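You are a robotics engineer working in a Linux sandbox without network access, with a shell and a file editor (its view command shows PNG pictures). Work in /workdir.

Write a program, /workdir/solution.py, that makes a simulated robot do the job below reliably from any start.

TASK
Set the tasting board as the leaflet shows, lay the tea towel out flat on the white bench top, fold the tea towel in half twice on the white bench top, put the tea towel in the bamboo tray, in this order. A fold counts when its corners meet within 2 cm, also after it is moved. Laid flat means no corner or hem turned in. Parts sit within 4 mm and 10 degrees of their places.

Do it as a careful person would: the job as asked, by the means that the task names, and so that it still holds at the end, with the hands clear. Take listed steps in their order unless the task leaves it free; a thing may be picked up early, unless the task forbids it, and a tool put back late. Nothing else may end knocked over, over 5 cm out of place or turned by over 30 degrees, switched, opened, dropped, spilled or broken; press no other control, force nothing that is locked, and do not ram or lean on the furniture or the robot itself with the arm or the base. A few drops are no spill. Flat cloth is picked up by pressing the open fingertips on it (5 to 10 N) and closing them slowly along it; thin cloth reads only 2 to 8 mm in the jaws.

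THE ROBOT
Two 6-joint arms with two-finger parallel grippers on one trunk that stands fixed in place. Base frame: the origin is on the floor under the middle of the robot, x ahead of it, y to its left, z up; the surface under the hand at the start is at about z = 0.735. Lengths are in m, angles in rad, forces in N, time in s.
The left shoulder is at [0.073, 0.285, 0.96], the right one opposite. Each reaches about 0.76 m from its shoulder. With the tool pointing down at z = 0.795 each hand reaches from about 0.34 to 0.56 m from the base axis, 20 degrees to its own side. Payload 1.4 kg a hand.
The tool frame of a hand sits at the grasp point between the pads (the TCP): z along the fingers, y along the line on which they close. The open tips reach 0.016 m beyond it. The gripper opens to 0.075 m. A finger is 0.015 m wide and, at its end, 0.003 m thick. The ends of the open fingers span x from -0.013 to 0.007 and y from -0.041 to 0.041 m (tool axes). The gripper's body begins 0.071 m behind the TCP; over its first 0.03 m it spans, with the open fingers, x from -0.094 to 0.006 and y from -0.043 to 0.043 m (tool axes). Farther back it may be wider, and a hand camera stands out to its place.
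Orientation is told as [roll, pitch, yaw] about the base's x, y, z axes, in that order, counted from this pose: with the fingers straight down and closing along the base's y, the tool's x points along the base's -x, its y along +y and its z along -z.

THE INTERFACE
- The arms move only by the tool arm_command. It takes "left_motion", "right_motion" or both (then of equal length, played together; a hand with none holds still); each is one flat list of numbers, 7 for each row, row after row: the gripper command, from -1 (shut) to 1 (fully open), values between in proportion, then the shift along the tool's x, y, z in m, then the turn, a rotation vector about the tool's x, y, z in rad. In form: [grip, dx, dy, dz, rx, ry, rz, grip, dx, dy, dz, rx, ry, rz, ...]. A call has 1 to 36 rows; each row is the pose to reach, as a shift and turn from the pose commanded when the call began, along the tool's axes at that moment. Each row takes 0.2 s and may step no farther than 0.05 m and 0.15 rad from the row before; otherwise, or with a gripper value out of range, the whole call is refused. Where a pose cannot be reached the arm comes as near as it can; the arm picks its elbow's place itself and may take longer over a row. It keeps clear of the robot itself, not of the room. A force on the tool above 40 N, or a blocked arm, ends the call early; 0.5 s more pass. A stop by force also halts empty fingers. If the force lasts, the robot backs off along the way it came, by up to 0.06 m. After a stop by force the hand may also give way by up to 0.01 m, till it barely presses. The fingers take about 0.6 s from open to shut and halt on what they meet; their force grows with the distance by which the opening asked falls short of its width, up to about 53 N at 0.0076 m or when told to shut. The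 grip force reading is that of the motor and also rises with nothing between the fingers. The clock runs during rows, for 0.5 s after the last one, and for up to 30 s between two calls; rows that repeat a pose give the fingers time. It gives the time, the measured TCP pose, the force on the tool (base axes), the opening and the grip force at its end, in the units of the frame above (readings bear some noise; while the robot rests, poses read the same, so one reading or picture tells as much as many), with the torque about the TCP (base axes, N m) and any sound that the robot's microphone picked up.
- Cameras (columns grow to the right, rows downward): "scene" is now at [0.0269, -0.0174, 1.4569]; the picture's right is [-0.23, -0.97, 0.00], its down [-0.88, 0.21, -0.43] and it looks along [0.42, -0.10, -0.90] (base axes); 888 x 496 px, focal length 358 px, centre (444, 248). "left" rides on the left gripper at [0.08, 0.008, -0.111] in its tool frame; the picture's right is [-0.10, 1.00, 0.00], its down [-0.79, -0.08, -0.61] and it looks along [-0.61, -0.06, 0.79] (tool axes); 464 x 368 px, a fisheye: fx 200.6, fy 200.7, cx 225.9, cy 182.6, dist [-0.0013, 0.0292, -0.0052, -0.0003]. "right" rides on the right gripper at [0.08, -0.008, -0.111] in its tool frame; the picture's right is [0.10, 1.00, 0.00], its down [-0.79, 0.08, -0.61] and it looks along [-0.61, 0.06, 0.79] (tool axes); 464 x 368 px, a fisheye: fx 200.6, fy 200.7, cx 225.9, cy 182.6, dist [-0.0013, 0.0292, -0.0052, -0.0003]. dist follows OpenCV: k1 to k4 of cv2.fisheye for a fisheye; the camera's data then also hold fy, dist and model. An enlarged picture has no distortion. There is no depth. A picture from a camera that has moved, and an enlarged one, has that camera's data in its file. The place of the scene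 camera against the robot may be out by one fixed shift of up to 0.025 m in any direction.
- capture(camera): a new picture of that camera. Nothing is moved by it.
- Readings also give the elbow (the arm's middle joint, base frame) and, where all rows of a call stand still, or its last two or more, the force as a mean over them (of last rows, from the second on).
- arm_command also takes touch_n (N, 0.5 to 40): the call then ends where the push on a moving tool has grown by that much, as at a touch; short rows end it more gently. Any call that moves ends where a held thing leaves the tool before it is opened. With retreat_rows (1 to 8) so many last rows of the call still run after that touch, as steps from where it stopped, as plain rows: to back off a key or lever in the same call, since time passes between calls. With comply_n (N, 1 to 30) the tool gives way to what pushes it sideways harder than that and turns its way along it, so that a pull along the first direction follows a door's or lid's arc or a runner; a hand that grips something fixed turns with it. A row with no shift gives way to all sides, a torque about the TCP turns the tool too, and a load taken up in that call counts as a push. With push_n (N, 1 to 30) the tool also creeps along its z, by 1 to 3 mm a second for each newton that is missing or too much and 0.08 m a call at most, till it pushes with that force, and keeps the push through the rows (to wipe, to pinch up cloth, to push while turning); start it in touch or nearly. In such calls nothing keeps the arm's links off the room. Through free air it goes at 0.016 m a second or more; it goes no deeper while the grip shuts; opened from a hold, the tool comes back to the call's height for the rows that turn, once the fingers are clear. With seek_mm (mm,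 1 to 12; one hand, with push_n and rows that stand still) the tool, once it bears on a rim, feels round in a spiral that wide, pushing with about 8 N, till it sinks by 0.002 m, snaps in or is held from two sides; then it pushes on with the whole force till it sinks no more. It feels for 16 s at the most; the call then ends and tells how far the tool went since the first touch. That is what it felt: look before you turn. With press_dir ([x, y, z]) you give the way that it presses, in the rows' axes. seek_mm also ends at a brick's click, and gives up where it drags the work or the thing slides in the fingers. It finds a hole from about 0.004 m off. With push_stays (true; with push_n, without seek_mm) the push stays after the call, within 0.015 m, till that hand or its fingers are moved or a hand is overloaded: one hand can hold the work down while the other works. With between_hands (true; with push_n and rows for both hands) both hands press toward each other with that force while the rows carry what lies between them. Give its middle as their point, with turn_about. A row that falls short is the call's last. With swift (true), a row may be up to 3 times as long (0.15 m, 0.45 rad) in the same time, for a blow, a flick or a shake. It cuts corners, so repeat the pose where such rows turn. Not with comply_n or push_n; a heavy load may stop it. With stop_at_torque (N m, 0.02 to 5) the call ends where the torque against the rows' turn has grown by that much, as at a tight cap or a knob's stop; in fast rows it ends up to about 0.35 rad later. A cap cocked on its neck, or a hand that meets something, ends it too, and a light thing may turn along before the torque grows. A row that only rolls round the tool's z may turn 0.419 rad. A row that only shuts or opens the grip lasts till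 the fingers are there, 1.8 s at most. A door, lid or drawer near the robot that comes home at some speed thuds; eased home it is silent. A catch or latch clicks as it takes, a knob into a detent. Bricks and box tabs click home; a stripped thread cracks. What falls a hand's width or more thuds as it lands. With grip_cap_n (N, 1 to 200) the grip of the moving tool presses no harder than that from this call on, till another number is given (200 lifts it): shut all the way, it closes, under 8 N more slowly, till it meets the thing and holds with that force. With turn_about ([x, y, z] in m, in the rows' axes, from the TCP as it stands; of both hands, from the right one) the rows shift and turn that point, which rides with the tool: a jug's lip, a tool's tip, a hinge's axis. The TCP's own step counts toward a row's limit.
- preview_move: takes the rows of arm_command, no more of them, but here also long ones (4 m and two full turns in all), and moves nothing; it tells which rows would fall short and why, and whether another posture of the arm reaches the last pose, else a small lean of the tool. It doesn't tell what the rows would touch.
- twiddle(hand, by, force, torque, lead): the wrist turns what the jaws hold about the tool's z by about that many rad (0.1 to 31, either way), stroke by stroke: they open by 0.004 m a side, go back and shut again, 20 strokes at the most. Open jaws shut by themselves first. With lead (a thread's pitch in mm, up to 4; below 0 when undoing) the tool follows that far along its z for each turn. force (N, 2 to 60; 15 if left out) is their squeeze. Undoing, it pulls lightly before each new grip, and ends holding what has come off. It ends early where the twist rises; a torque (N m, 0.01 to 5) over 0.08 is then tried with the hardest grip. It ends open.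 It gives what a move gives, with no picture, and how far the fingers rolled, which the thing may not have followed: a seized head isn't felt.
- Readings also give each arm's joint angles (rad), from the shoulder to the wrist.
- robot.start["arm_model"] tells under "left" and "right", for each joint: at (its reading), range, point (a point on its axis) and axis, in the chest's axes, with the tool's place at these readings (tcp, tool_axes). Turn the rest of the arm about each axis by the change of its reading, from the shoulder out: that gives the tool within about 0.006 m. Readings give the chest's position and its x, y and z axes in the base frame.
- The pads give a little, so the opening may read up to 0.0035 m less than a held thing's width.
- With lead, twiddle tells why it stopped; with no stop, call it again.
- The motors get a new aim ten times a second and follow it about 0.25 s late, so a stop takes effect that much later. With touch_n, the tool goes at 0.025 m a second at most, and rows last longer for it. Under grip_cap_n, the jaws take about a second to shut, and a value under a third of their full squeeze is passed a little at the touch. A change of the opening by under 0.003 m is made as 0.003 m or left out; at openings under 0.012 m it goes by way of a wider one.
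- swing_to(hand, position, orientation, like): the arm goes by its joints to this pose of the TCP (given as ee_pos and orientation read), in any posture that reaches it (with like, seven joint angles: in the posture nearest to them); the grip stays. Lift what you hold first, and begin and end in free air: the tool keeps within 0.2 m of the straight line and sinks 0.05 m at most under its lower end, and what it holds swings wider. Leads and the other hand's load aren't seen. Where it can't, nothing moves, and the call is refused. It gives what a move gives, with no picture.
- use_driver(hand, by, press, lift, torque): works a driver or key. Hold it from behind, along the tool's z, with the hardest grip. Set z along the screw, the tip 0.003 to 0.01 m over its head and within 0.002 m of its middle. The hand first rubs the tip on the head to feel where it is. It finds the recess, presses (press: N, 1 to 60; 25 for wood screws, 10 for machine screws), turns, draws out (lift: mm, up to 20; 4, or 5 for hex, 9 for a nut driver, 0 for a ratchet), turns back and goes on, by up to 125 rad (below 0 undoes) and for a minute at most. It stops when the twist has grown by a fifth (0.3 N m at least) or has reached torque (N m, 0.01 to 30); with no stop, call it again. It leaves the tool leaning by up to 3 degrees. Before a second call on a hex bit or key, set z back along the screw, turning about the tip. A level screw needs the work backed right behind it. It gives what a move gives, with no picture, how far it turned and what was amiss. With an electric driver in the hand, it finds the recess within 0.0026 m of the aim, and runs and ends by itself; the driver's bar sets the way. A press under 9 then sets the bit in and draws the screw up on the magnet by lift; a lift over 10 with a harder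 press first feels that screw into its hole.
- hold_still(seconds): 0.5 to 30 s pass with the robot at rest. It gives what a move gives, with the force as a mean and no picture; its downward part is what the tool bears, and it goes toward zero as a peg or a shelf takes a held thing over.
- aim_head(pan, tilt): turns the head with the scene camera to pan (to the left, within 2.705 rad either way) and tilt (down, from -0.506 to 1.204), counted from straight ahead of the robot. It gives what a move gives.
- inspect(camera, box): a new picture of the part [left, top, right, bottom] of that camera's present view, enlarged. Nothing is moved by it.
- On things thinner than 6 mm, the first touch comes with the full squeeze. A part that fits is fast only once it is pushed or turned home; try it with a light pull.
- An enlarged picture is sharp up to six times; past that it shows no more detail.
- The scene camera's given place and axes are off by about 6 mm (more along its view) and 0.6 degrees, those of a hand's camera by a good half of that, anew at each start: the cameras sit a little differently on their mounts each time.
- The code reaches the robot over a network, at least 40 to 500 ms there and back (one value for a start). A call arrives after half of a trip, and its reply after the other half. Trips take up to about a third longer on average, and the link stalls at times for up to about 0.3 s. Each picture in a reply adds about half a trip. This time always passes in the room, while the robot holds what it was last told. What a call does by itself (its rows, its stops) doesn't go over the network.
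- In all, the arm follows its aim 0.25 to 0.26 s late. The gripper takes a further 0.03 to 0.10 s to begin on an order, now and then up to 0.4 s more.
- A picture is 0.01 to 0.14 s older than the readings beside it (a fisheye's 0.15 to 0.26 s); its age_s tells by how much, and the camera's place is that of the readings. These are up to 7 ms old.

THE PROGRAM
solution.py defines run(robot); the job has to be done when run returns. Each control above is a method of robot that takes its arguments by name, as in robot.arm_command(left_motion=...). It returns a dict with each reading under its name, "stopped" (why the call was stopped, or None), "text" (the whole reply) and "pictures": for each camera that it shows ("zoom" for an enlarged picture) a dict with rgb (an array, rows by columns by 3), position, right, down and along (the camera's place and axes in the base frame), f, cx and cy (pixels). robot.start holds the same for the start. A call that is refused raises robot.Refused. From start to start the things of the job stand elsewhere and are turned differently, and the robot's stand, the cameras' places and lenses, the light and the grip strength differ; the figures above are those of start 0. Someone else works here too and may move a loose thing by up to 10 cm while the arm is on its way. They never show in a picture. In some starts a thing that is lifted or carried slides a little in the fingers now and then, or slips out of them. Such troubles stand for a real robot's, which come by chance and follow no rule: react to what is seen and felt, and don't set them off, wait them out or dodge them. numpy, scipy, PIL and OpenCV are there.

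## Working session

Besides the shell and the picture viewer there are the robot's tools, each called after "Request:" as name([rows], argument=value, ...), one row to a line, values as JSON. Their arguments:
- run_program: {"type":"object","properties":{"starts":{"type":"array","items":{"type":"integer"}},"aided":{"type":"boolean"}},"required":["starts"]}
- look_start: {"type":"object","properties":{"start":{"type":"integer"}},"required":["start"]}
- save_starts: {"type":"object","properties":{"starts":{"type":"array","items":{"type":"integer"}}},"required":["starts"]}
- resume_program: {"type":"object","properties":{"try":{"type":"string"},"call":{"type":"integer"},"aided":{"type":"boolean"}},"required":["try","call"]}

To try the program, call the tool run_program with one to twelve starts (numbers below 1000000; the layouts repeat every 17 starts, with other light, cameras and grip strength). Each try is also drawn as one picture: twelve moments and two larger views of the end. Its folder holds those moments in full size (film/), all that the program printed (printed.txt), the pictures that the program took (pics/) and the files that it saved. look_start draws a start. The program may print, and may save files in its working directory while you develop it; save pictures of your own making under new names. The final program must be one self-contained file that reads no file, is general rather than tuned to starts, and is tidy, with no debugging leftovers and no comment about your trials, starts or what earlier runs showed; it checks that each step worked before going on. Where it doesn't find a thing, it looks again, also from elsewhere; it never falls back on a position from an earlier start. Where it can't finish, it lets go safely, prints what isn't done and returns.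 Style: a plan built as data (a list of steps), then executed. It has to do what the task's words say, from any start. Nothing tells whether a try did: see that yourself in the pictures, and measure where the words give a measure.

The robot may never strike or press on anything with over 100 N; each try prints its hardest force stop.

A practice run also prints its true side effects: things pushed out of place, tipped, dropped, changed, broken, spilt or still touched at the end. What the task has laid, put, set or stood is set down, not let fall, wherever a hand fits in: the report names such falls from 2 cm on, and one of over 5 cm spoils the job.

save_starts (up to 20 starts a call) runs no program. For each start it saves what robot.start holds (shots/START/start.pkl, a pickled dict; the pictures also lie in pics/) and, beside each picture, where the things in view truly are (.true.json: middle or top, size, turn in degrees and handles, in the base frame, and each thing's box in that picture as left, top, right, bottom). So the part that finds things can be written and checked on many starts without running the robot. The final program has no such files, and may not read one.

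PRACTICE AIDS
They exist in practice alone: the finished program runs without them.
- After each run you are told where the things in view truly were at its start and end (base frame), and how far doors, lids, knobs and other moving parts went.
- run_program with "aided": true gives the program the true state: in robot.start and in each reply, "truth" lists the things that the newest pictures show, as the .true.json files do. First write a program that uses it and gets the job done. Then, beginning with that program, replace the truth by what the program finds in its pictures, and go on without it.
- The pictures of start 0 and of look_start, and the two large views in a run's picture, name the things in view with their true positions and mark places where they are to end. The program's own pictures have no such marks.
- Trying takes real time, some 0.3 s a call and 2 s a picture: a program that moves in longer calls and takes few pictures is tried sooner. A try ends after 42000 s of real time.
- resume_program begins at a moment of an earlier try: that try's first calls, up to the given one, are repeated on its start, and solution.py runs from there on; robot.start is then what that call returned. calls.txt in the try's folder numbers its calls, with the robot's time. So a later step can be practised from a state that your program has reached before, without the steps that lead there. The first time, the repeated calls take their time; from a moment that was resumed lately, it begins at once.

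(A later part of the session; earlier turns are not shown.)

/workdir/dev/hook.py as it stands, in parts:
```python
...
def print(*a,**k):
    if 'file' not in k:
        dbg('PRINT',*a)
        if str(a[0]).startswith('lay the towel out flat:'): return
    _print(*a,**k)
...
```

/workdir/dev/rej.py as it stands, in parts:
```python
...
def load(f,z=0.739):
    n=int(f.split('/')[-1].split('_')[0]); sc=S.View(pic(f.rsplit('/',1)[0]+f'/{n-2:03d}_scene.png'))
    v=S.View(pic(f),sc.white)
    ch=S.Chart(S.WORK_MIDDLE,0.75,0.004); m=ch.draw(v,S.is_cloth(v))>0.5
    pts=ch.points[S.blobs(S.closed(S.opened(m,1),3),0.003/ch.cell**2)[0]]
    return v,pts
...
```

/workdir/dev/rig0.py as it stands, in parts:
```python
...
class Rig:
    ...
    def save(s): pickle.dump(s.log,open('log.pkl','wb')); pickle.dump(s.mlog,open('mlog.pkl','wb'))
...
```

View /workdir/runs/088_start270/film.png

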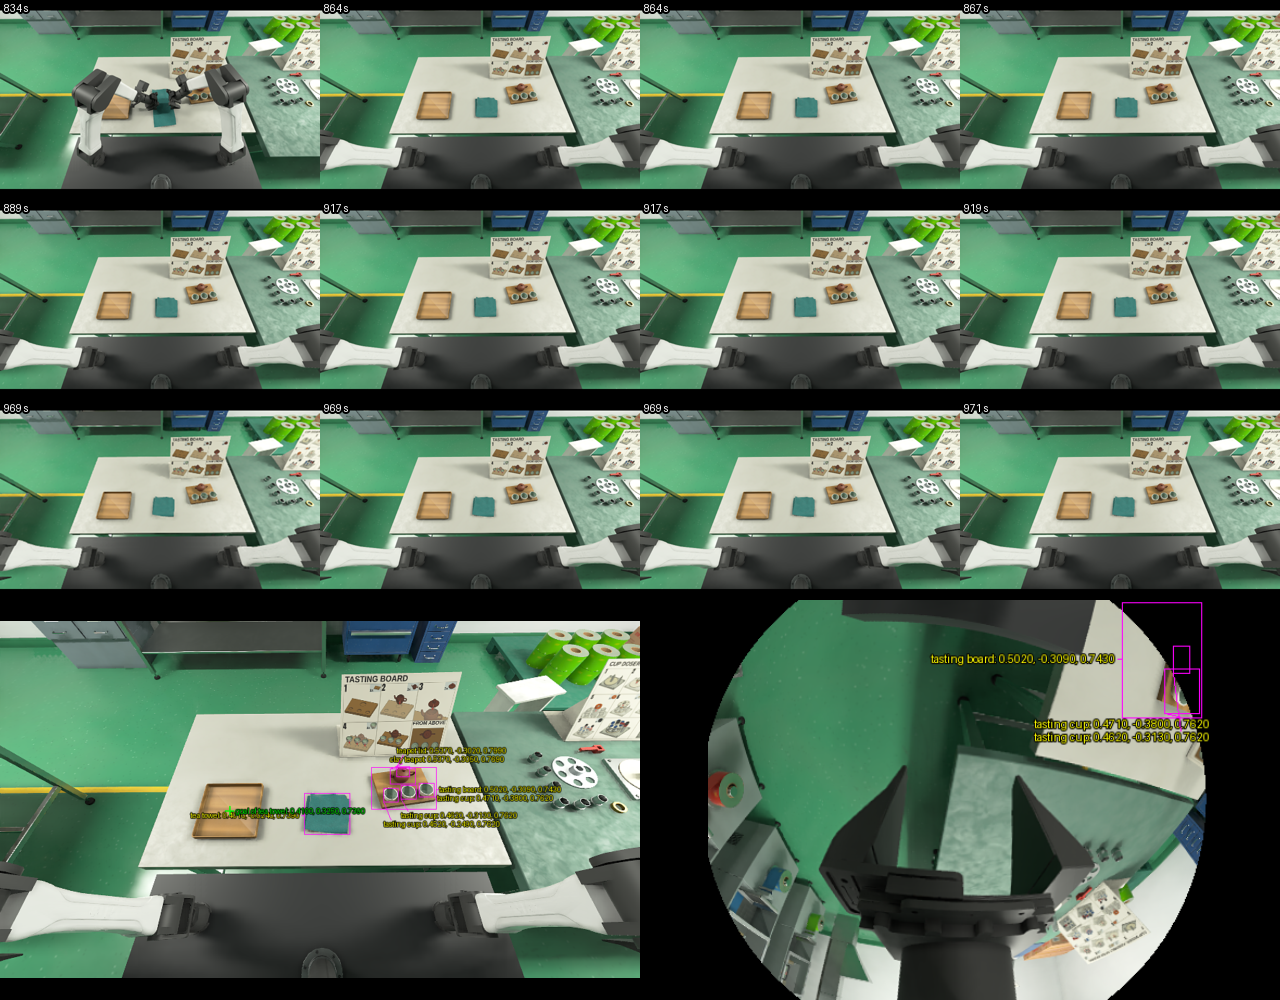

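```bash
cd /workdir; grep -v "^ *$" runs/088_start270/dbg.txt | cut -c1-220 | tail -50; ls runs/088_start270/pics | grep png | tr '\n' ' '; python3 - <<'E'
import pickle,numpy as np
M=pickle.load(open('/workdir/runs/088_start270/marks.pkl','rb'))
for m in M:
    print(m['tag'],m['n'],{h:np.round(m['tools'][h][0]*1e3).tolist() for h in m['tools']},m.get('w'))
E
```

```text
  54  916.7 TRUE look 0.28 0.758 [[455, -112, 743], [474, -94, 740], [471, -96, 739], [465, -99, 738]]
  54  916.7 FOLDED 2 [0.152 0.156 0.16  0.156] [0.159 0.161 0.159 0.161] [0.008 0.004 0.018 0.009] 0.2818
  57  916.7 not a teapot [ 0.552 -0.31 ] 0.3393
  58  916.7 not a cup [0.514 0.572] 0.1042
  59  916.7 not a cup [0.454 0.572] 0.1042
  59  916.7 survey [ 0.51  -0.312  0.751] -81.0045 ['cup 1', 'cup 2', 'cup 3']
  60  916.7 TRUE look 0.28 0.758 [[455, -112, 743], [474, -94, 740], [471, -96, 739], [465, -99, 738]]
  60  916.7 FOLDED 2 [0.152 0.156 0.161 0.156] [0.159 0.161 0.159 0.161] [0.008 0.005 0.017 0.009] 0.282
  60  916.7 ASKEW 0.0253 0.0181 -0.0176 0.0027
  60  916.7 PREVIEW ok
  60  916.7 draw top 0.122 ('right', [0.46, -0.118], [-0.02, -0.05, -1.0], 0.9) ('left', [0.45, 0.057], [0.48, 0.06, -0.88], 0.83)
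  64  929.9 cloth seen right [-1.925  0.208 -6.896] [0.274 0.566 0.771] 0.8358
  66  931.3 cloth seen left [-1.919 -0.544  2.547] [-0.218 -0.169 -0.478] 0.8321
  69  934.6 tip seen right [-0.5  0.5  0. ] 0.9158 [0.881 0.514 6.926]
  69  934.6 hover right [-3.206 -0.52  13.07 ]
  71  936.6 tip seen right [-0.5  0.5  0. ] 0.9211 [0.381 1.014 6.926]
  71  936.6 hover right [ 0.994  0.88  15.47 ]
  73  938.5 tip seen right [ 3.5 -1.   0. ] 0.9069 [3.881 0.014 1.756]
  73  938.5 pressed right -5.1701 [ 4.594 -0.12   0.   ] [0.3, -0.5, 9.8]
  75  940.6 tip seen left [0. 0. 0.] 0.0 [ 2.074  0.367 -2.556]
  77  942.0 cloth seen left [-0.604  2.227  0.56 ] [-0.    -0.    -0.277] 0.744
  77  942.0 hover left [ 1.683 -2.733 12.167]
  79  944.0 tip seen left [0. 0. 0.] 0.0 [ 2.697 -1.861 -3.116]
  81  945.4 cloth seen left [-1.969  0.645  0.936] [-0.    -0.    -0.003] 0.7661
  81  945.4 hover left [ 1.052  0.422 10.232]
  83  947.2 tip seen left [0. 0. 0.] 0.0 [ 4.666 -2.506 -3.683]
  85  948.5 cloth seen left [-2.858  1.608 -0.212] [ 0.    -0.    -0.559] 0.7355
  85  948.5 pressed left 0.3685 [ 5.754 -3.449  0.312] [0.0, 0.0, 9.2]
  88  951.6 tip seen left [0. 0. 0.] 0.0 [ 7.569 -4.077 -3.472]
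  90  953.1 cloth seen left [ 3.652 -0.537  0.689] [ 0.    -0.    -0.373] 0.7287
  90  953.1 hover left [-1.729  0.521 13.523]
  92  954.9 tip seen left [0. 0. 0.] 0.0 [ 3.909 -3.583 -3.783]
  94  956.2 cloth seen left [-5.178  0.891 -0.157] [-0.     0.    -0.166] 0.6748
  94  956.2 pressed left 0.3771 [ 1.473  0.753 -0.043] [-1.3, 1.2, 9.6]
  94  956.2 TRUE pressed 0.27 0.75 [[456, -110, 745], [474, -94, 740], [471, -96, 738], [466, -99, 738]] ('l', [452, 58, 739], 72.6) ('r', [464, -117, 739], 74.9)
  95  958.1 TRUE drawn 0.0159 0.27 0.75 [[456, -110, 745], [474, -94, 740], [471, -96, 738], [466, -99, 738]] ('l', [453, 59, 737], 73.0) ('r', [464, -117, 739], 74.9)
  96  959.7 TRUE drawn 0.014 0.27 0.749 [[454, -109, 745], [474, -93, 740], [471, -96, 738], [465, -98, 738]] ('l', [456, 62, 735], 73.0) ('r', [464, -116, 739], 74.9)
  97  961.4 TRUE drawn 0.0093 0.27 0.751 [[453, -105, 746], [474, -91, 740], [471, -94, 738], [465, -96, 738]] ('l', [459, 67, 735], 73.0) ('r', [465, -114, 738], 74.9)
  98  963.2 PRINT  look 22,-57 -2,6 -3,9 11,-11 z 3,4,5,8 => 26
  98  963.2 PRINT  look 22,-57 -2,6 -3,9 11,-11 z 3,4,5,8 => 26
  98  963.2 PRINT  pressed 22,-56 -2,5 -3,8 9,-11 z 3,3,5,10 => 24
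  98  963.2 PRINT  drawn 22,-56 -2,5 -3,8 9,-11 z 3,3,5,10 => 24
  98  963.2 PRINT  drawn 21,-57 -1,6 -3,9 9,-12 z 3,3,5,10 => 26
  98  963.2 PRINT  drawn 19,-57 -1,6 -3,9 7,-13 z 3,3,5,11 => 25
 102  969.1 not a teapot [ 0.552 -0.312] 0.2768
 103  969.1 not a cup [0.514 0.572] 0.1042
 104  969.1 not a cup [0.454 0.572] 0.0938
 104  969.1 survey [ 0.51  -0.312  0.751] -81.0021 ['cup 1', 'cup 2', 'cup 3']
 105  969.1 TRUE look 0.28 0.753 [[453, -105, 742], [472, -91, 740], [470, -94, 739], [463, -96, 738]]
 105  969.1 PRINT end 19,-59 -1,7 -3,9 7,-11 z 3,4,5,7 => 23
697_zoom.png 711_scene.png 712_zoom.png 713_zoom.png 714_zoom.png 715_zoom.png 716_scene.png 717_zoom.png 718_zoom.png 719_zoom.png 720_zoom.png 721_zoom.png 725_left.png 729_scene.png 730_zoom.png 731_zoom.png 732_zoom.png 733_zoom.png 734_zoom.png 739_left.png 741_zoom.png 747_scene.png 748_zoom.png 749_zoom.png 750_zoom.png 751_zoom.png 752_zoom.png 753_scene.png 754_zoom.png 755_zoom.png 756_zoom.png 757_zoom.png 758_zoom.png 763_right.png 765_left.png 768_zoom.png 770_zoom.png 772_zoom.png 774_zoom.png 776_left.png 778_zoom.png 780_left.png 782_zoom.png 784_left.png 787_zoom.png 789_left.png 791_zoom.png 793_left.png 800_scene.png 801_zoom.png 802_zoom.png 803_zoom.png 804_zoom.png 805_zoom.png look 24 {'left': [60.0, 561.0, 969.0], 'right': [60.0, -561.0, 970.0]} {'left': 0.0138, 'right': 0.0141}
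look 37 {'left': [60.0, 561.0, 975.0], 'right': [60.0, -561.0, 970.0]} {'left': 0.0288, 'right': 0.0141}
above 44 {'left': [437.0, -15.0, 781.0], 'right': [59.0, -561.0, 970.0]} {'left': 0.0288, 'right': 0.0141}
half 45 {'left': [438.0, 4.0, 764.0], 'right': [59.0, -561.0, 970.0]} {'left': 0.0288, 'right': 0.0141}
flat 46 {'left': [439.0, 7.0, 761.0], 'right': [59.0, -561.0, 970.0]} {'left': 0.0288, 'right': 0.0141}
look 54 {'left': [60.0, 558.0, 970.0], 'right': [59.0, -561.0, 970.0]} {'left': 0.0288, 'right': 0.0141}
look 60 {'left': [60.0, 558.0, 970.0], 'right': [59.0, -561.0, 970.0]} {'left': 0.0288, 'right': 0.0141}
pressed 94 {'left': [450.0, 57.0, 756.0], 'right': [464.0, -117.0, 755.0]} {'left': 0.0726, 'right': 0.0749}
drawn 95 {'left': [451.0, 58.0, 754.0], 'right': [464.0, -117.0, 755.0]} {'left': 0.073, 'right': 0.0749}
drawn 96 {'left': [454.0, 63.0, 752.0], 'right': [465.0, -116.0, 755.0]} {'left': 0.073, 'right': 0.0749}
drawn 97 {'left': [457.0, 68.0, 752.0], 'right': [465.0, -114.0, 754.0]} {'left': 0.073, 'right': 0.0749}
look 105 {'left': [61.0, 559.0, 968.0], 'right': [63.0, -560.0, 970.0]} {'left': 0.073, 'right': 0.0749}
```

```bash
cd /workdir; cat src/i_hands.py
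```

```text
# ---------------------------------------------------------------- holding cloth

LAYER = 0.0018  # what a pinched layer reads in the jaws
BACK = 0.006  # how far a pinch goes back inward as it is set down
SLIP = 1.05  # how much farther the fingers turn than the towel that they press on
TAUT = 0.008  # how far a hand that walks out to a corner leads its fingers, so that it pushes no wrinkle in
LOWEST_VIEW = 0.055  # a camera nearer to the bench than this sees the towel too nearly edge-on
MOST_STRAY = 0.022  # a sighting that puts a hand farther than this from its usual offset is mistaken
HOLDING_BALLS = hand_balls(0.02)
CLOTH_LEANS = (0.0, 0.12, 0.25, 0.38, 0.5, 0.62, 0.72, 0.8)
MORE_DIP = (0.0, -0.04, 0.03)  # for the first, second and third try at a pinch

# A place to pinch: the spot between the open fingertips, the way from the inner finger to the outer one, the opening,
# what a turn from the best way costs, how much farther inward the hand stands when it is shut, the angle by which the
# outer finger is the lower one, the opening at which the fingers stop pressing, and the range of layers for a good hold.
Nip = namedtuple("Nip", "spot way opening cost slide dip gathered bite", defaults=(0.0, 0.0, 0.0, 0.0, (0.35, np.inf)))
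Pinch = namedtuple("Pinch", "ease nip tool")


def tips_at(point, R):
    """The tool's pose with the lowest edge of its fingertips at a point."""
    return Pose(np.asarray(point, float) - tips_of(Pose(np.zeros(3), R)), R)


def tips_of(pose):
    return pose([0.0065 * np.clip(-4 * pose.R[2, 0], -1, 1), 0, TIP])


def when_shut(nip, tool):
    return tool.shifted(at(-nip.slide * nip.way, 0))


def pinch_options(job, room, hand, nips):
    """The ways for a hand to pinch at one of these nips, the best first."""
    balls, options = hand_balls(nips[0].opening), []
    for nip, half, lean in itertools.product(nips, (0, np.pi), CLOTH_LEANS):
        yaw, dip = wrap(bearing(nip.way) + np.pi / 2 + half), nip.dip + (nip.dip > 0) * MORE_DIP[job.misses[hand] % 3]
        tool = tips_at(at(nip.spot, BENCH_Z + 0.001), rot(at(dip * across(nip.way), 0)) @ tool_axes(yaw, lean))
        reach = min(job.rig.slack(hand, tool), job.rig.slack(hand, when_shut(nip, tool)) if nip.slide else np.inf)
        reach = min(reach, job.rig.slack(hand, tool.shifted(0.05 * UP)) + 0.15) / 0.6 if reach > 0 else 0.0
        clear = room.gap(tool, balls) / 0.012 if reach > 0 else 0.0
        if clear > 0.1:
            cost = 0.4 * lean ** 2 + nip.cost + 0.12 * abs(wrap(yaw - facing_out(hand, nip.spot)))
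            cost += sum(0.3 for who, tried in job.failed
                        if who == hand and norm(tried.p - tool.p) < 0.015 and norm(rotvec(tried.R.T @ tool.R)) < 0.2)
            options.append(Pinch(min(reach, clear, 1.0) - cost, nip, tool))
    return sorted(options, key=lambda option: -option.ease)


def plan_pinches(job, nips, tray_open=False, spare=0.0):
    """The best pinches among these nips (by hand) that leave the arms room for each other; None if there are none."""
    if not all(nips.values()):
        return None
    room, balls = Room(job.blocks(tray_open=tray_open)), hand_balls(0.05)
    options = [pinch_options(job, room, hand, each)[:24] for hand, each in nips.items()]
    best = (-np.inf, None)
    for choice in sorted(itertools.product(*options), key=lambda pinches: -sum(each.ease for each in pinches)):
        ease, pinches = sum(each.ease for each in choice), dict(zip(nips, choice))
        if ease <= best[0]:
            break
        gap = 1.0 if len(choice) == 1 else job.rig.gap({hand: each.tool for hand, each in pinches.items()}, balls) - spare
        if 0.004 < gap < 1 and choice[0].nip.slide:
            gap = min(gap, job.rig.gap({hand: when_shut(each.nip, each.tool) for hand, each in pinches.items()},
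                                       HOLDING_BALLS))
        if gap > 0.004:
            best = max(best, (ease - 30 * max(0.025 - gap, 0), pinches), key=lambda option: option[0])
    return best[1]


def ease_of(pinches):
    return min(each.ease for each in pinches.values()) if pinches else -9.0


def can_pinch(job, pinches):
    """Whether the robot would bring the hands to these pinches and let them press."""
    return job.rig.can_go({hand: job.way_to(hand, each.tool) + [each.tool.shifted(by * UP) for by in (0.04, 0.0, -0.02)]
                           for hand, each in pinches.items()})


def checked_pinches(job, nips, **options):
    """The best pinches among these nips that the robot would make; None if there are none."""
    for _ in range(4):
        pinches = plan_pinches(job, nips, **options)
        if not pinches or can_pinch(job, pinches):
            return pinches
        alone = [hand for hand, each in pinches.items() if not can_pinch(job, {hand: each})]
        job.failed += [(hand, pinches[hand].tool) for hand in alone or pinches]
    return None


def easiest_pinch(job, nips, **options):
    """The best pinch among these nips for either hand, with the other one out of the way; None if there is none."""
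    hands = sorted(SIDES, key=lambda hand: -ease_of(plan_pinches(job, {hand: nips}, **options)))
    for hand in hands:
        job.park([OTHER[hand]])
        pinches = checked_pinches(job, {hand: nips}, **options)
        if pinches:
            return pinches
    return None


def camera_height(tool):
    return tool([0.08, 0, -0.111])[2] - BENCH_Z


def lies_low(job, cloth):
    """Whether the towel is folded or nearly spread out, and not in a heap."""
    return bool(job.folds) or cloth.area > 0.7 * TOWEL_SIDE ** 2


def sight_cloth(job, hand, cloth, spot, shift, tilt=0.0):
    """Sets a hand right by the towel's outline round a spot, as both cameras see it; a flat towel also tells its tilt."""
    if camera_height(job.rig.pose(hand)) < LOWEST_VIEW:
        return
    reach, tilt = (0.32, tilt) if lies_low(job, cloth) else (0.08, 0.0)
    view, edge, known = job.hand_view(hand), cloth.edge_near(spot, reach), upright(at(spot, cloth.chart.z))
    hidden = job.finger_mask(hand, view) + opened((view.light < 0.3) & ~is_cloth(view), 2)
    fit = fit_pose([view], lambda eye, _: [edge], known, [*shift, tilt, tilt, 0.015], [0.014, 0.009, 0.005, 0.003],
                   [hidden], near=0.002)
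    dbg("cloth seen", hand, (fit.pose.p - known.p) * 1e3, np.degrees(rotvec(fit.pose.R)), fit.share)
    if fit.share > 0.45 and norm((job.stray(hand) + known.p - fit.pose.p)[:2]) < MOST_STRAY:
        job.rig.register(hand, [view], fit.pose, known)
        job.twists[hand] += [job.rig.twist[hand]] * (tilt > 0)
        job.rig.twist[hand] = np.median(job.twists[hand], 0)


def find_fingertip(view, clouds, expected):
    """How far a fingertip stands from where it is thought to be in a picture from above, and how well it shows.

    The hand is given as clouds of points round its parts, that finger first."""
    tip = clouds[0][:4].mean(0)
    chart = Chart(tip, 0.05, 0.0005, tip[2])
    finger, hand = (chart.draw(view, view.covered(parts, 0)) > 0.5 for parts in (clouds[:1], clouds))
    near = norm(chart.points - tip) < 0.016
    inside, around = finger & near, ~hand & near
    if not inside.any() or around.sum() < 0.42 * near.sum():
        return np.zeros(3), 0.0
    brightest = min(np.percentile(chart.draw(view, view.light)[finger], 40) + 0.22, 0.6)
    dark = chart.draw(view, (view.teal < 0.78 * np.percentile(view.teal, 90)) & (view.light < brightest) & ~is_wood(view))
    score = cv2.filter2D(dark, -1, inside / inside.sum() - around / around.sum())
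    stray = norm((chart.points - tip - expected)[..., :2]) / MOST_STRAY
    column, row = cv2.minMaxLoc(score - 0.3 * stray ** 2)[3]
    return at(chart.place([column, row]) - tip[:2], 0), score[row, column] * (stray[row, column] < 1)


def sight_tips(job, hand):
    """Sets a hand right by its nearer fingertip as the scene camera sees it; False if that doesn't show."""
    rig, tool = job.rig, job.rig.pose(hand)
    fingers = [tool(cloud) for cloud in finger_clouds(rig.width(hand) - 0.002)]  # the rim mirrors the towel
    finger = min(fingers, key=lambda each: norm(each[0] - job.scene.pose.p))
    body = tool(list(itertools.product((-0.094, 0.006), (-0.043, 0.043), (-0.071, -0.1))))
    view = rig.zoom("scene", job.scene, finger[0] + 0.06 * np.concatenate([np.eye(3), -np.eye(3)]))
    shift, score = find_fingertip(view, [finger, body], -job.stray(hand))
    dbg("tip seen", hand, shift * 1e3, score, (job.stray(hand) + shift) * 1e3)
    if score > 0.7:
        rig.offset[hand] = rig.offset[hand] + shift
    return score > 0.7


def sight_close(job, hand, cloth, spot, height_slack):
    """Sets a hand right that is close over the towel."""
    if not (lies_low(job, cloth) and sight_tips(job, hand)):
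        sight_cloth(job, hand, cloth, spot, [0.005, 0.005, height_slack])


def push_on(rig, ways, **options):
    """Moves hands through poses, going on where the robot stops because cloth has left the fingers."""
    for _ in range(4):
        try:
            return rig.move(ways, **options)
        except Stopped as stop:
            if "left the" not in str(stop):
                raise
        hand, way = next(iter(ways.items()))
        passed = np.argmin([norm(pose.p - rig.pose(hand).p) for pose in way])
        ways = {hand: way[min(passed + 1, len(way) - 1):] for hand, way in ways.items()}
        options["pace"] = np.min(options.get("pace", 0.03))
    raise Trouble("the cloth keeps catching on the fingers")


def sweep(rig, shifts, opening, rows):
    """Opens or shuts fingers that press on the cloth while the hands shift along it."""
    starts, done = {hand: (rig.reading(hand), rig.lead(hand), rig.opening[hand]) for hand in shifts}, 0
    for _ in range(4):
        try:
            return rig.play(rig.spaced({
                hand: [(rig.ahead(hand, pose.shifted(share * at(shifts[hand], 0)), lead), width + share * (opening - width))
                       for share in np.arange(done + 1, rows + 1) / rows] for hand, (pose, lead, width) in starts.items()}))
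        except Stopped as stop:
            if "left the" not in str(stop):
                raise
        share = min((rig.width(hand) - width) / (opening - width or 1.0) for hand, (_, _, width) in starts.items())
        done = int(np.clip(share * rows, done, rows - 1))
    raise Trouble("the cloth keeps catching on the fingers")


def come_over(job, cloth, pinches):
    """Brings hands over their pinches, and sets them right by the towel."""
    rig = job.rig
    opening = max(each.nip.opening for each in pinches.values())
    for hand in pinches:
        rig.offset[hand] = rig.offset[hand] - job.stray(hand)
    job.come_to({hand: drawn_in(rig, hand, each.tool.shifted(max(0.035, 0.095 - camera_height(each.tool)) * UP), 0.05)
                 for hand, each in pinches.items()}, opening)
    for hand, each in pinches.items():
        if each.nip.opening < opening:
            rig.grip([hand], each.nip.opening)
        sight_cloth(job, hand, cloth, each.nip.spot, [0.007, 0.007, 0.003], 0.01)


def press_on(job, cloth, pinches, force, within, layers=1):
    """Sets the fingertips down on the towel by eye, within so much of their spots, and presses."""
    rig = job.rig
    come_over(job, cloth, pinches)
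    push_on(rig, {hand: [each.tool.shifted(0.018 * UP)] for hand, each in pinches.items()}, pace=0.012)
    for hand, each in pinches.items():
        spot, tool, bias = each.nip.spot, each.tool.shifted(0.001 * (layers - 1) * UP), np.zeros(3)
        for more in (2, 1, 0):
            for _ in range(4):
                rig.settle(hand, tool.shifted(bias + (0.006 + 0.002 * layers) * UP))
                sight_close(job, hand, cloth, spot, 0.002)
                dbg("hover", hand, (rig.pose(hand).p - tool.p - bias) * 1e3)
                if norm((rig.pose(hand).p - tool.p - bias)[:2]) < within:
                    break
            rig.settle(hand, rig.pose(hand).at_height(tool.p[2]), sink=True, press=force)
            sunk = tool.p[2] - rig.pose(hand).p[2]
            if rig.state[hand + "_contact_force"][2] > 4:
                rig.offset[hand] = rig.offset[hand] + sunk * UP
            sight_close(job, hand, cloth, spot, 0.0005)
            miss = at(rig.pose(hand).p - tool.p, 0)
            dbg("pressed", hand, sunk * 1e3, (rig.pose(hand).p - tool.p) * 1e3, rig.state[hand + "_contact_force"])
            if not more or abs(miss[:2] @ each.nip.way) < 1.2 * within and norm(miss) < 2 * within:
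                break
            bias = bias - 0.5 * miss
            push_on(rig, {hand: [rig.pose(hand).shifted(0.008 * UP)]})
    dbg("TRUE", "pressed")


def pinch(job, cloth, pinches, force, within, layers=1):
    """Presses the open fingertips on the towel, shuts them along it and lifts them a little."""
    rig = job.rig
    job.failed += [(hand, each.tool) for hand, each in pinches.items()]
    press_on(job, cloth, pinches, force, within, layers)
    slides = {hand: each.nip.slide * each.nip.way for hand, each in pinches.items()}
    job.outer = {hand: np.sign(each.tool.R[:2, 1] @ each.nip.way) for hand, each in pinches.items() if each.nip.slide}
    gathered = min(each.nip.gathered for each in pinches.values())
    sweep(rig, {hand: -slide for hand, slide in slides.items()}, gathered, 12)
    if gathered:
        dbg("TRUE", "gathered", [job.hand_view(h) and 0 for h in pinches])
        push_on(rig, {hand: [rig.pose(hand)] for hand in pinches}, opening=0.0)
    rig.grip(pinches, 0.0, rows=2, grip_cap_n=200)
    dbg("TRUE", "shut")
    for hand in pinches:
        job.misses[hand] = (job.misses[hand] + 1) * (rig.width(hand) < 0.35 * LAYER)
    if not all(each.nip.bite[0] < rig.width(hand) / LAYER < each.nip.bite[1] for hand, each in pinches.items()):
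        if gathered:
            push_on(rig, {hand: [rig.pose(hand)] for hand in pinches}, press=0.6 * force)
        sweep(rig, {hand: 1.2 * slide for hand, slide in slides.items()},
              max(each.nip.opening for each in pinches.values()), 8)
        dbg("TRUE", "undone")
        lift_off(job, pinches)
        raise Trouble("the fingers didn't get a good hold of the towel")
    job.turned_over = False
    for hand in pinches:
        job.offsets[hand].append(rig.offset[hand])
    haul(job, {hand: [rig.pose(hand).shifted(0.015 * UP)] for hand in pinches}, pace=0.008)
    dbg("TRUE", "lifted")
    del job.failed[-len(pinches):]


def haul(job, ways, **options):
    """Moves hands that hold the towel, and checks that they still do."""
    push_on(job.rig, ways, **options)
    if min(job.rig.width(hand) for hand in ways) < 0.35 * LAYER:
        raise Trouble("the fingers don't hold the towel")


HOLDING_TRIALS = sorted((abs(tilt) + 2 * abs(turn), tilt, turn)
                        for tilt in np.arange(-4, 12) * 0.12 for turn in np.arange(-5, 6) * 0.25)


def holding_at(job, room, hand, point, R):
    """The strain and the pose of a hand with its fingertips at a point and axes as like R as the arm can have them."""
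    now, out, best = job.rig.pose(hand), facing_out(hand, point), (np.inf, None)
    axis, rolled = -at(across(heading(out)), 0), wrap(tool_yaw(now) - facing_out(hand, now.p))
    rolled += wrap(tool_yaw(Pose(point, R)) - out - rolled)
    too_far = rolled - np.clip(rolled, -2.2, 2.2)  # the wrist can't roll on round the back
    for cost, tilt, turn in HOLDING_TRIALS:
        if cost >= best[0]:
            break
        pose = tips_at(point, rot(axis * tilt) @ rot(UP * (turn - too_far)) @ R)
        cost += 3 * max(0.5 - job.rig.slack(hand, pose), 0)
        if cost < best[0]:
            low = (pose(HOLDING_BALLS[:, :3])[:, 2] - HOLDING_BALLS[:, 3])[HOLDING_BALLS[:, 2] < -0.04].min()
            cost += 150 * (max(0.012 - room.gap(pose, HOLDING_BALLS), 0) + max(BENCH_Z + 0.014 - low, 0))
            best = min(best, (cost, pose), key=lambda option: option[0])
    return best[0] + 2 * abs(too_far), best[1]


def along(job, points, axes):
    """Ways (by hand) for fingertips that go through points, with axes like these."""
    room = Room(job.blocks(tray_open=True))
    return {hand: [holding_at(job, room, hand, point, axes[hand])[1] for point in points[hand]] for hand in points}


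def release(job, slides, opening):
    """Opens the fingers as they slide on, and lifts them clear."""
    rig = job.rig
    push_on(rig, {hand: [rig.pose(hand).shifted(at(slide, 0))] for hand, slide in slides.items()},
            opening=opening, pace=0.008)
    rig.grip(slides, opening, rows=2)
    dbg("TRUE", "opened")
    lift_off(job, slides)


def lift_off(job, hands, opening=None):
    rig, job.outer = job.rig, {}
    up = {hand: job.over(hand, rig.pose(hand), rig.pose(hand).p[2] + 0.05, 0.02) for hand in hands}
    push_on(rig, {hand: [up[hand], aside] for hand, aside in job.parted(up).items()}, opening=opening, pace=0.015)


def free_stroke(job, hand, shift, opening):
    """As much of a level shift as a hand has room and reach for."""
    room, balls, pose = Room(job.blocks(tray_open=True)), hand_balls(opening), job.rig.pose(hand)
    return next((by for by in np.linspace(at(shift, 0), 0, 12)
                 if room.gap(pose.shifted(by), balls) > 0.004 and job.rig.slack(hand, pose.shifted(by)) > 0), np.zeros(3))


def smooth_out(job, hands, opening, onward):
    """Undoes the pinches: presses them on the bench and opens the fingers as they stroke outward and draw the towel on."""
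    rig = job.rig
    outward = {hand: job.outer[hand] * unit(rig.pose(hand).R[:2, 1]) for hand in hands}
    down = {hand: rig.pose(hand).shifted(at(-BACK * way, BENCH_Z + 0.001 - tips_of(rig.pose(hand))[2]))
            for hand, way in outward.items()}
    rig.move({hand: [pose] for hand, pose in down.items()}, pace=0.007, then_press=5.0)
    dbg("TRUE", "down")
    sweep(rig, {hand: free_stroke(job, hand, (opening / 2 + BACK + 0.004) * way + onward, opening)
                for hand, way in outward.items()}, opening, 8)
    dbg("TRUE", "opened")
    lift_off(job, outward)


def upper_side(pose):
    """The way from the lower finger of a tilted hand to the upper one."""
    return pose.R[:, 1] * np.clip(pose.R[2, 1] / 0.2, -1, 1)


def slip_out(job, hands, steps, opening):
    """Lifts the upper finger of tilted hands off the towel and draws the lower one out from under it, by these steps."""
    rig = job.rig
    push_on(rig, {hand: [rig.pose(hand).shifted(upper_side(rig.pose(hand)) * opening / 2)] for hand in hands},
            opening=opening, pace=0.004)
    rig.grip(hands, opening, rows=3)
    dbg("TRUE", "opened")
    poses = {hand: rig.pose(hand) for hand in hands}
    push_on(rig, along(job, {hand: tips_of(pose) + np.array(steps) for hand, pose in poses.items()},
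                       {hand: pose.R for hand, pose in poses.items()}), pace=0.01)
    dbg("TRUE", "out")
    lift_off(job, hands, 1.5 * opening)


def sliding_way(tool, middle, shift, turn):
    """The poses that shift a tool, then turn it about the towel's middle; both at once would tip it onto one finger."""
    shares = ((0.5, 0.0), (1.0, 0.0), (1.0, 0.25), (1.0, 0.5), (1.0, 0.75), (1.0, 1.0))
    return [upright(at(middle + moved * shift, 0), turned * SLIP * turn) @ tool.shifted(at(-middle, 0))
            for moved, turned in shares]


def slide_towel(job, cloth, layers, turn, goal):
    """Presses the open fingertips on the towel's middle, slides that to a goal and turns it; or by half, if need be."""
    rig, room, balls, box = job.rig, Room(job.blocks(tray_open=True)), hand_balls(FULL_OPENING), cloth.box()
    middle, long = cloth.core(0.03), np.argmax(sides_of(box))
    nips = [Nip(middle, heading(bearing(box[long - 3] - box[long]) + angle), FULL_OPENING, 0.3 * abs(angle))
            for angle in np.arange(-1, 3) * np.pi / 4]
    options = []
    for hand in SIDES:
        for each, share in itertools.product(pinch_options(job, room, hand, nips), (1.0, 0.5)):
            way = sliding_way(each.tool, middle, share * (goal - cloth.middle), share * turn)
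            ease = min(min(rig.slack(hand, pose) / 0.6, room.gap(pose, balls) / 0.012) for pose in way)
            options.append((min(ease, 1.0) + each.ease + 3 * share if ease > 0 else -np.inf, hand, each, way, share * turn))
    ease, hand, each, way, turn = max(options, key=lambda option: option[0], default=[-np.inf] * 5)
    if ease == -np.inf:
        raise Trouble("the towel's middle is out of reach")
    dbg("slide", hand, ease, turn, middle, way[-1].p, tool_yaw(each.tool))
    press_on(job, cloth, {hand: each}, 7.0, 0.012, layers)
    for poses, force in ((way[:2], 6.0), (way[2:], 12.0)):
        push_on(rig, {hand: [pose.at_height(rig.pose(hand).p[2]) for pose in poses]}, pace=0.01, turn=0.08, press=force)
        dbg("TRUE", "slid", rig.state[hand + "_contact_force"], rig.state[hand + "_moment"])
    lift_off(job, [hand])
    job.folds, job.turned_over = [heading(bearing(way) + turn) for way in job.folds], False


def walk_fingers(job, hand, level, tip, way, stances):
    """Takes a hand that presses on the towel through stances on the way out to a corner's tip.

    A stance is the hand's dip from its level axes, which it takes first, and how far the two fingers are from the tip."""
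    rig = job.rig
    for (_, *before), (dip, *after) in zip(stances, stances[1:]):
        for inner, outer in (before, after):
            middle = at(tip - ((inner + outer) / 2 - TAUT) * way, tips_of(rig.pose(hand))[2])
            push_on(rig, {hand: [tips_at(middle, rot(at(dip * across(way), 0)) @ level)]},
                    opening=inner - outer, pace=0.004, turn=0.05, press=9.0)
        dbg("TRUE", "stance", inner, outer, 1e3 * ((tip - tips_of(rig.pose(hand))[:2]) @ way - (inner + outer) / 2))
```

```bash
cd /workdir; python3 - <<'E'
from PIL import Image
d='runs/088_start270/pics/'
names=['721_zoom','752_zoom','805_zoom','741_zoom','772_zoom','793_left']
ims=[Image.open(d+n+'.png').convert('RGB') for n in names]
print([i.size for i in ims])
W=520
out=Image.new('RGB',(3*W,2*W))
for k,i in enumerate(ims):
    s=W/max(i.size); out.paste(i.resize((int(i.size[0]*s),int(i.size[1]*s))),((k%3)*W,(k//3)*W))
out.save('pics/a.png')
E
```

```text
[(888, 496), (888, 496), (888, 496), (888, 496), (888, 496), (464, 368)]
```

View /workdir/pics/a.png

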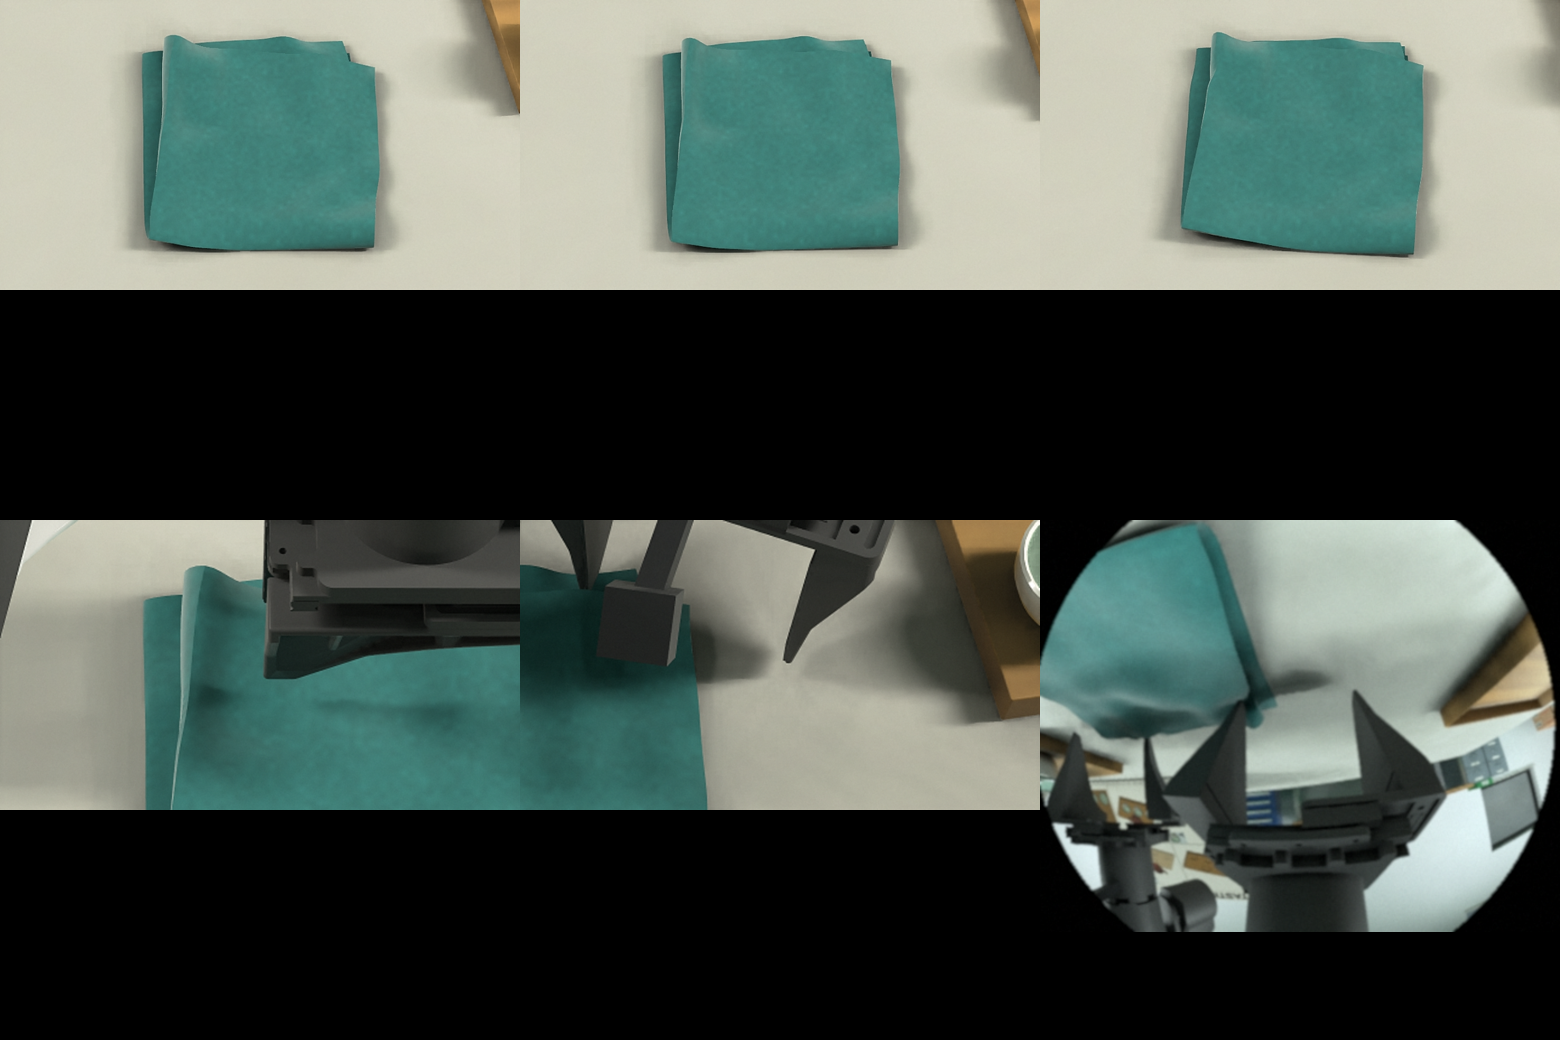

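```bash
cd /workdir; cat src/z_plan.py; ls dev | tr '\n' ' '
```

```text
# ---------------------------------------------------------------- the plan

def get_ready(job):
    job.turn_head()
    job.survey()


def finish(job):
    job.park()


def let_go_safely(job):
    """Sets down what the hands hold and lifts them clear."""
    rig = job.rig
    shut = [hand for hand in SIDES if hand not in job.held and rig.opening[hand] < 0.001]
    if job.place and shut:
        put_cloth_down(job, shut)
    for hand in SIDES:
        if hand in job.held and rig.width(hand) > job.held[hand].kind.width - 0.008:
            kind, held = job.held[hand]
            now = rig.pose(hand) @ held
            spots = [p for p in free_spots(job, kind) if rig.slack(hand, tool_for(job, hand, Pose(p, now.R))) > 0.3]
            spot = min(spots, key=lambda p: norm(p - now.p), default=at(now.p, BENCH_Z))
            stand_on_bench(job, hand, upright(spot, now.yaw))
        job.held.pop(hand, None)
        if rig.pose(hand).p[2] < 0.885:
            rig.grip([hand], min(max(rig.width(hand) + 0.01, rig.opening[hand]), FULL_OPENING))
            rig.move({hand: job.rising(hand)})


# A step is tried so many times. Where it finds the work before it undone, the plan goes back to the step named by redo.
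Step = namedtuple("Step", "name action arguments tries redo", defaults=((), 3, None))
SPREAD = "lay the towel out flat"
SET_BOARD = [Step(f"put the {seat.name} in its place", place_part, (seat,), 8) for seat in SEATS]
PLAN = [
    Step("look the bench over", get_ready),
    *SET_BOARD,
    Step(SPREAD, spread, tries=40),
    Step("pull the towel square", pull_square, redo=SPREAD),
    Step("fold the towel in half", fold_once, redo=SPREAD),
    Step("press the crease flat", press_crease, redo=SPREAD),
    Step("iron the corners", iron_corners, redo=SPREAD),
    Step("turn the towel lengthwise", turn_lengthwise, redo=SPREAD),
    Step("fold the towel in half again", fold_again, redo=SPREAD),
    Step("iron the top corner", iron_corners, redo=SPREAD),
    Step("check that the corners meet", check_corners, redo=SPREAD),
    Step("turn the towel to the tray", turn_to_tray, redo=SPREAD),
    Step("put the towel in the tray", put_in_tray, tries=4, redo=SPREAD),
    Step("check the towel in the tray", check_tray, redo=SPREAD),
    Step("check the board", check_board),
    *SET_BOARD,
    Step("take the hands clear", finish),
]
FRESH_STARTS = 16
MISHAPS = (Trouble, LookupError, ValueError, cv2.error)  # a picture that shows too little can leave nothing to reckon with


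def carry_out(job, step):
    for _ in range(step.tries):
        try:
            step.action(job, *step.arguments)
            return True
        except MISHAPS as trouble:
            dbg("BUG" if not isinstance(trouble, Trouble) else "", "" if isinstance(trouble, Trouble) else _tb.format_exc())
            print(f"{step.name}: {trouble}")
            for _ in range(3):
                with contextlib.suppress(*MISHAPS):
                    let_go_safely(job)
                    break
            if isinstance(trouble, Undone):
                break
            if isinstance(trouble, Unseen):
                job.turn_head()
    return False


def run(robot):
    job, names = Job(robot), [step.name for step in PLAN]
    number, fresh_starts = 0, FRESH_STARTS
    while number < len(PLAN):
        step = PLAN[number]
        dbg("STEP", step.name)
        if carry_out(job, step):
            number += 1
        elif step.redo and fresh_starts and job.has_time():
            number, fresh_starts = names.index(step.redo), fresh_starts - 1
        else:
            with contextlib.suppress(*MISHAPS):
                finish(job)
            print("Not done:", "; ".join(dict.fromkeys(names[names.index(step.redo) if step.redo else number:])))
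            return
    print("Done.")
__pycache__ big.py brief.sh brief2.sh build.py cams.py chain.py chain2.py chain3.py collect1.py corn.py cv.py d7.pkl e1.py e2.py e3.py e4.py e5.py e6.py e7.py e8.py e9.py ed.py f1.py f2.py fitk.py folded.pkl folded72.pkl full.py hook.py hv.py hv2.py k0.py k1.py k10.py k2.py k3.py k4.py k5.py k6.py k7.py k8.pkl k8.py k9.py kc.py keep.py keep_037_start208.pkl keep_037_start217.pkl keep_037_start220.pkl knock.py knock2.py knock3.py layouts.py lib.py looks.py m10.py m11.py m12.py m13.py m14.py m15.py m16.py m9.py mock.py mock4.py mock6.py mock7.py mock8.py mock9.py mockbot.py nips.py ov.py pairs.py pick.py pin.pkl pin.py pulls.pkl q1.py q2.py q3.py q4.py r2.py raw.py rej.py rej2.py rej3.py rig0.py roll.pkl rr.py seq.py show.py skew.py skew2.py skew3.py skew4.py sv.py t1.py t10.py t11.py t12.py t13.py t14.py t15.py t16.py t17.py t18.py t19.py t2.py t20.py t21.py t22.py t23.py t24.py t25.py t26.py t27.py t28.py t29.py t3.py t30.py t31.py t32.py t33.py t34.py t35.py t4.py t40.py t41.py t42.py t43.py t44.py t45.py t46.py t47.py t48.py t49.py t5.py t50.py t51.py t58.py t59.py t6.py t60.pkl t60.py t61.py t62.py t63.py t64.py t65.py t66.py t67.py t68.py t69.py t7.py t70.py t71.py t72.py t73.py t74.py t75.py t76.py t8.py t9.py tb.py tips.pkl tips2.pkl tops.py tv.py u1.py u1_062.pkl u1_064.pkl u2.py u3.py u4.py u5.py u6.py u7.py u8.py v1.py v2.py v3.py v4.py v5.py variants.py variants4.py variants6.py w1.py w2.py w3.py w4.py w5.py x1.py x10.py x11.py x2.py x3.py x4.py x5.py x6.py x7.py x8.py x9.py y1.py y2.py y3.py y4.py y5.py y6.py y7.py y8.py z1.py z10.py z2.py z3.py z4.py z5.py z6.py z7.py z8.py z9.py zv.py 
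```

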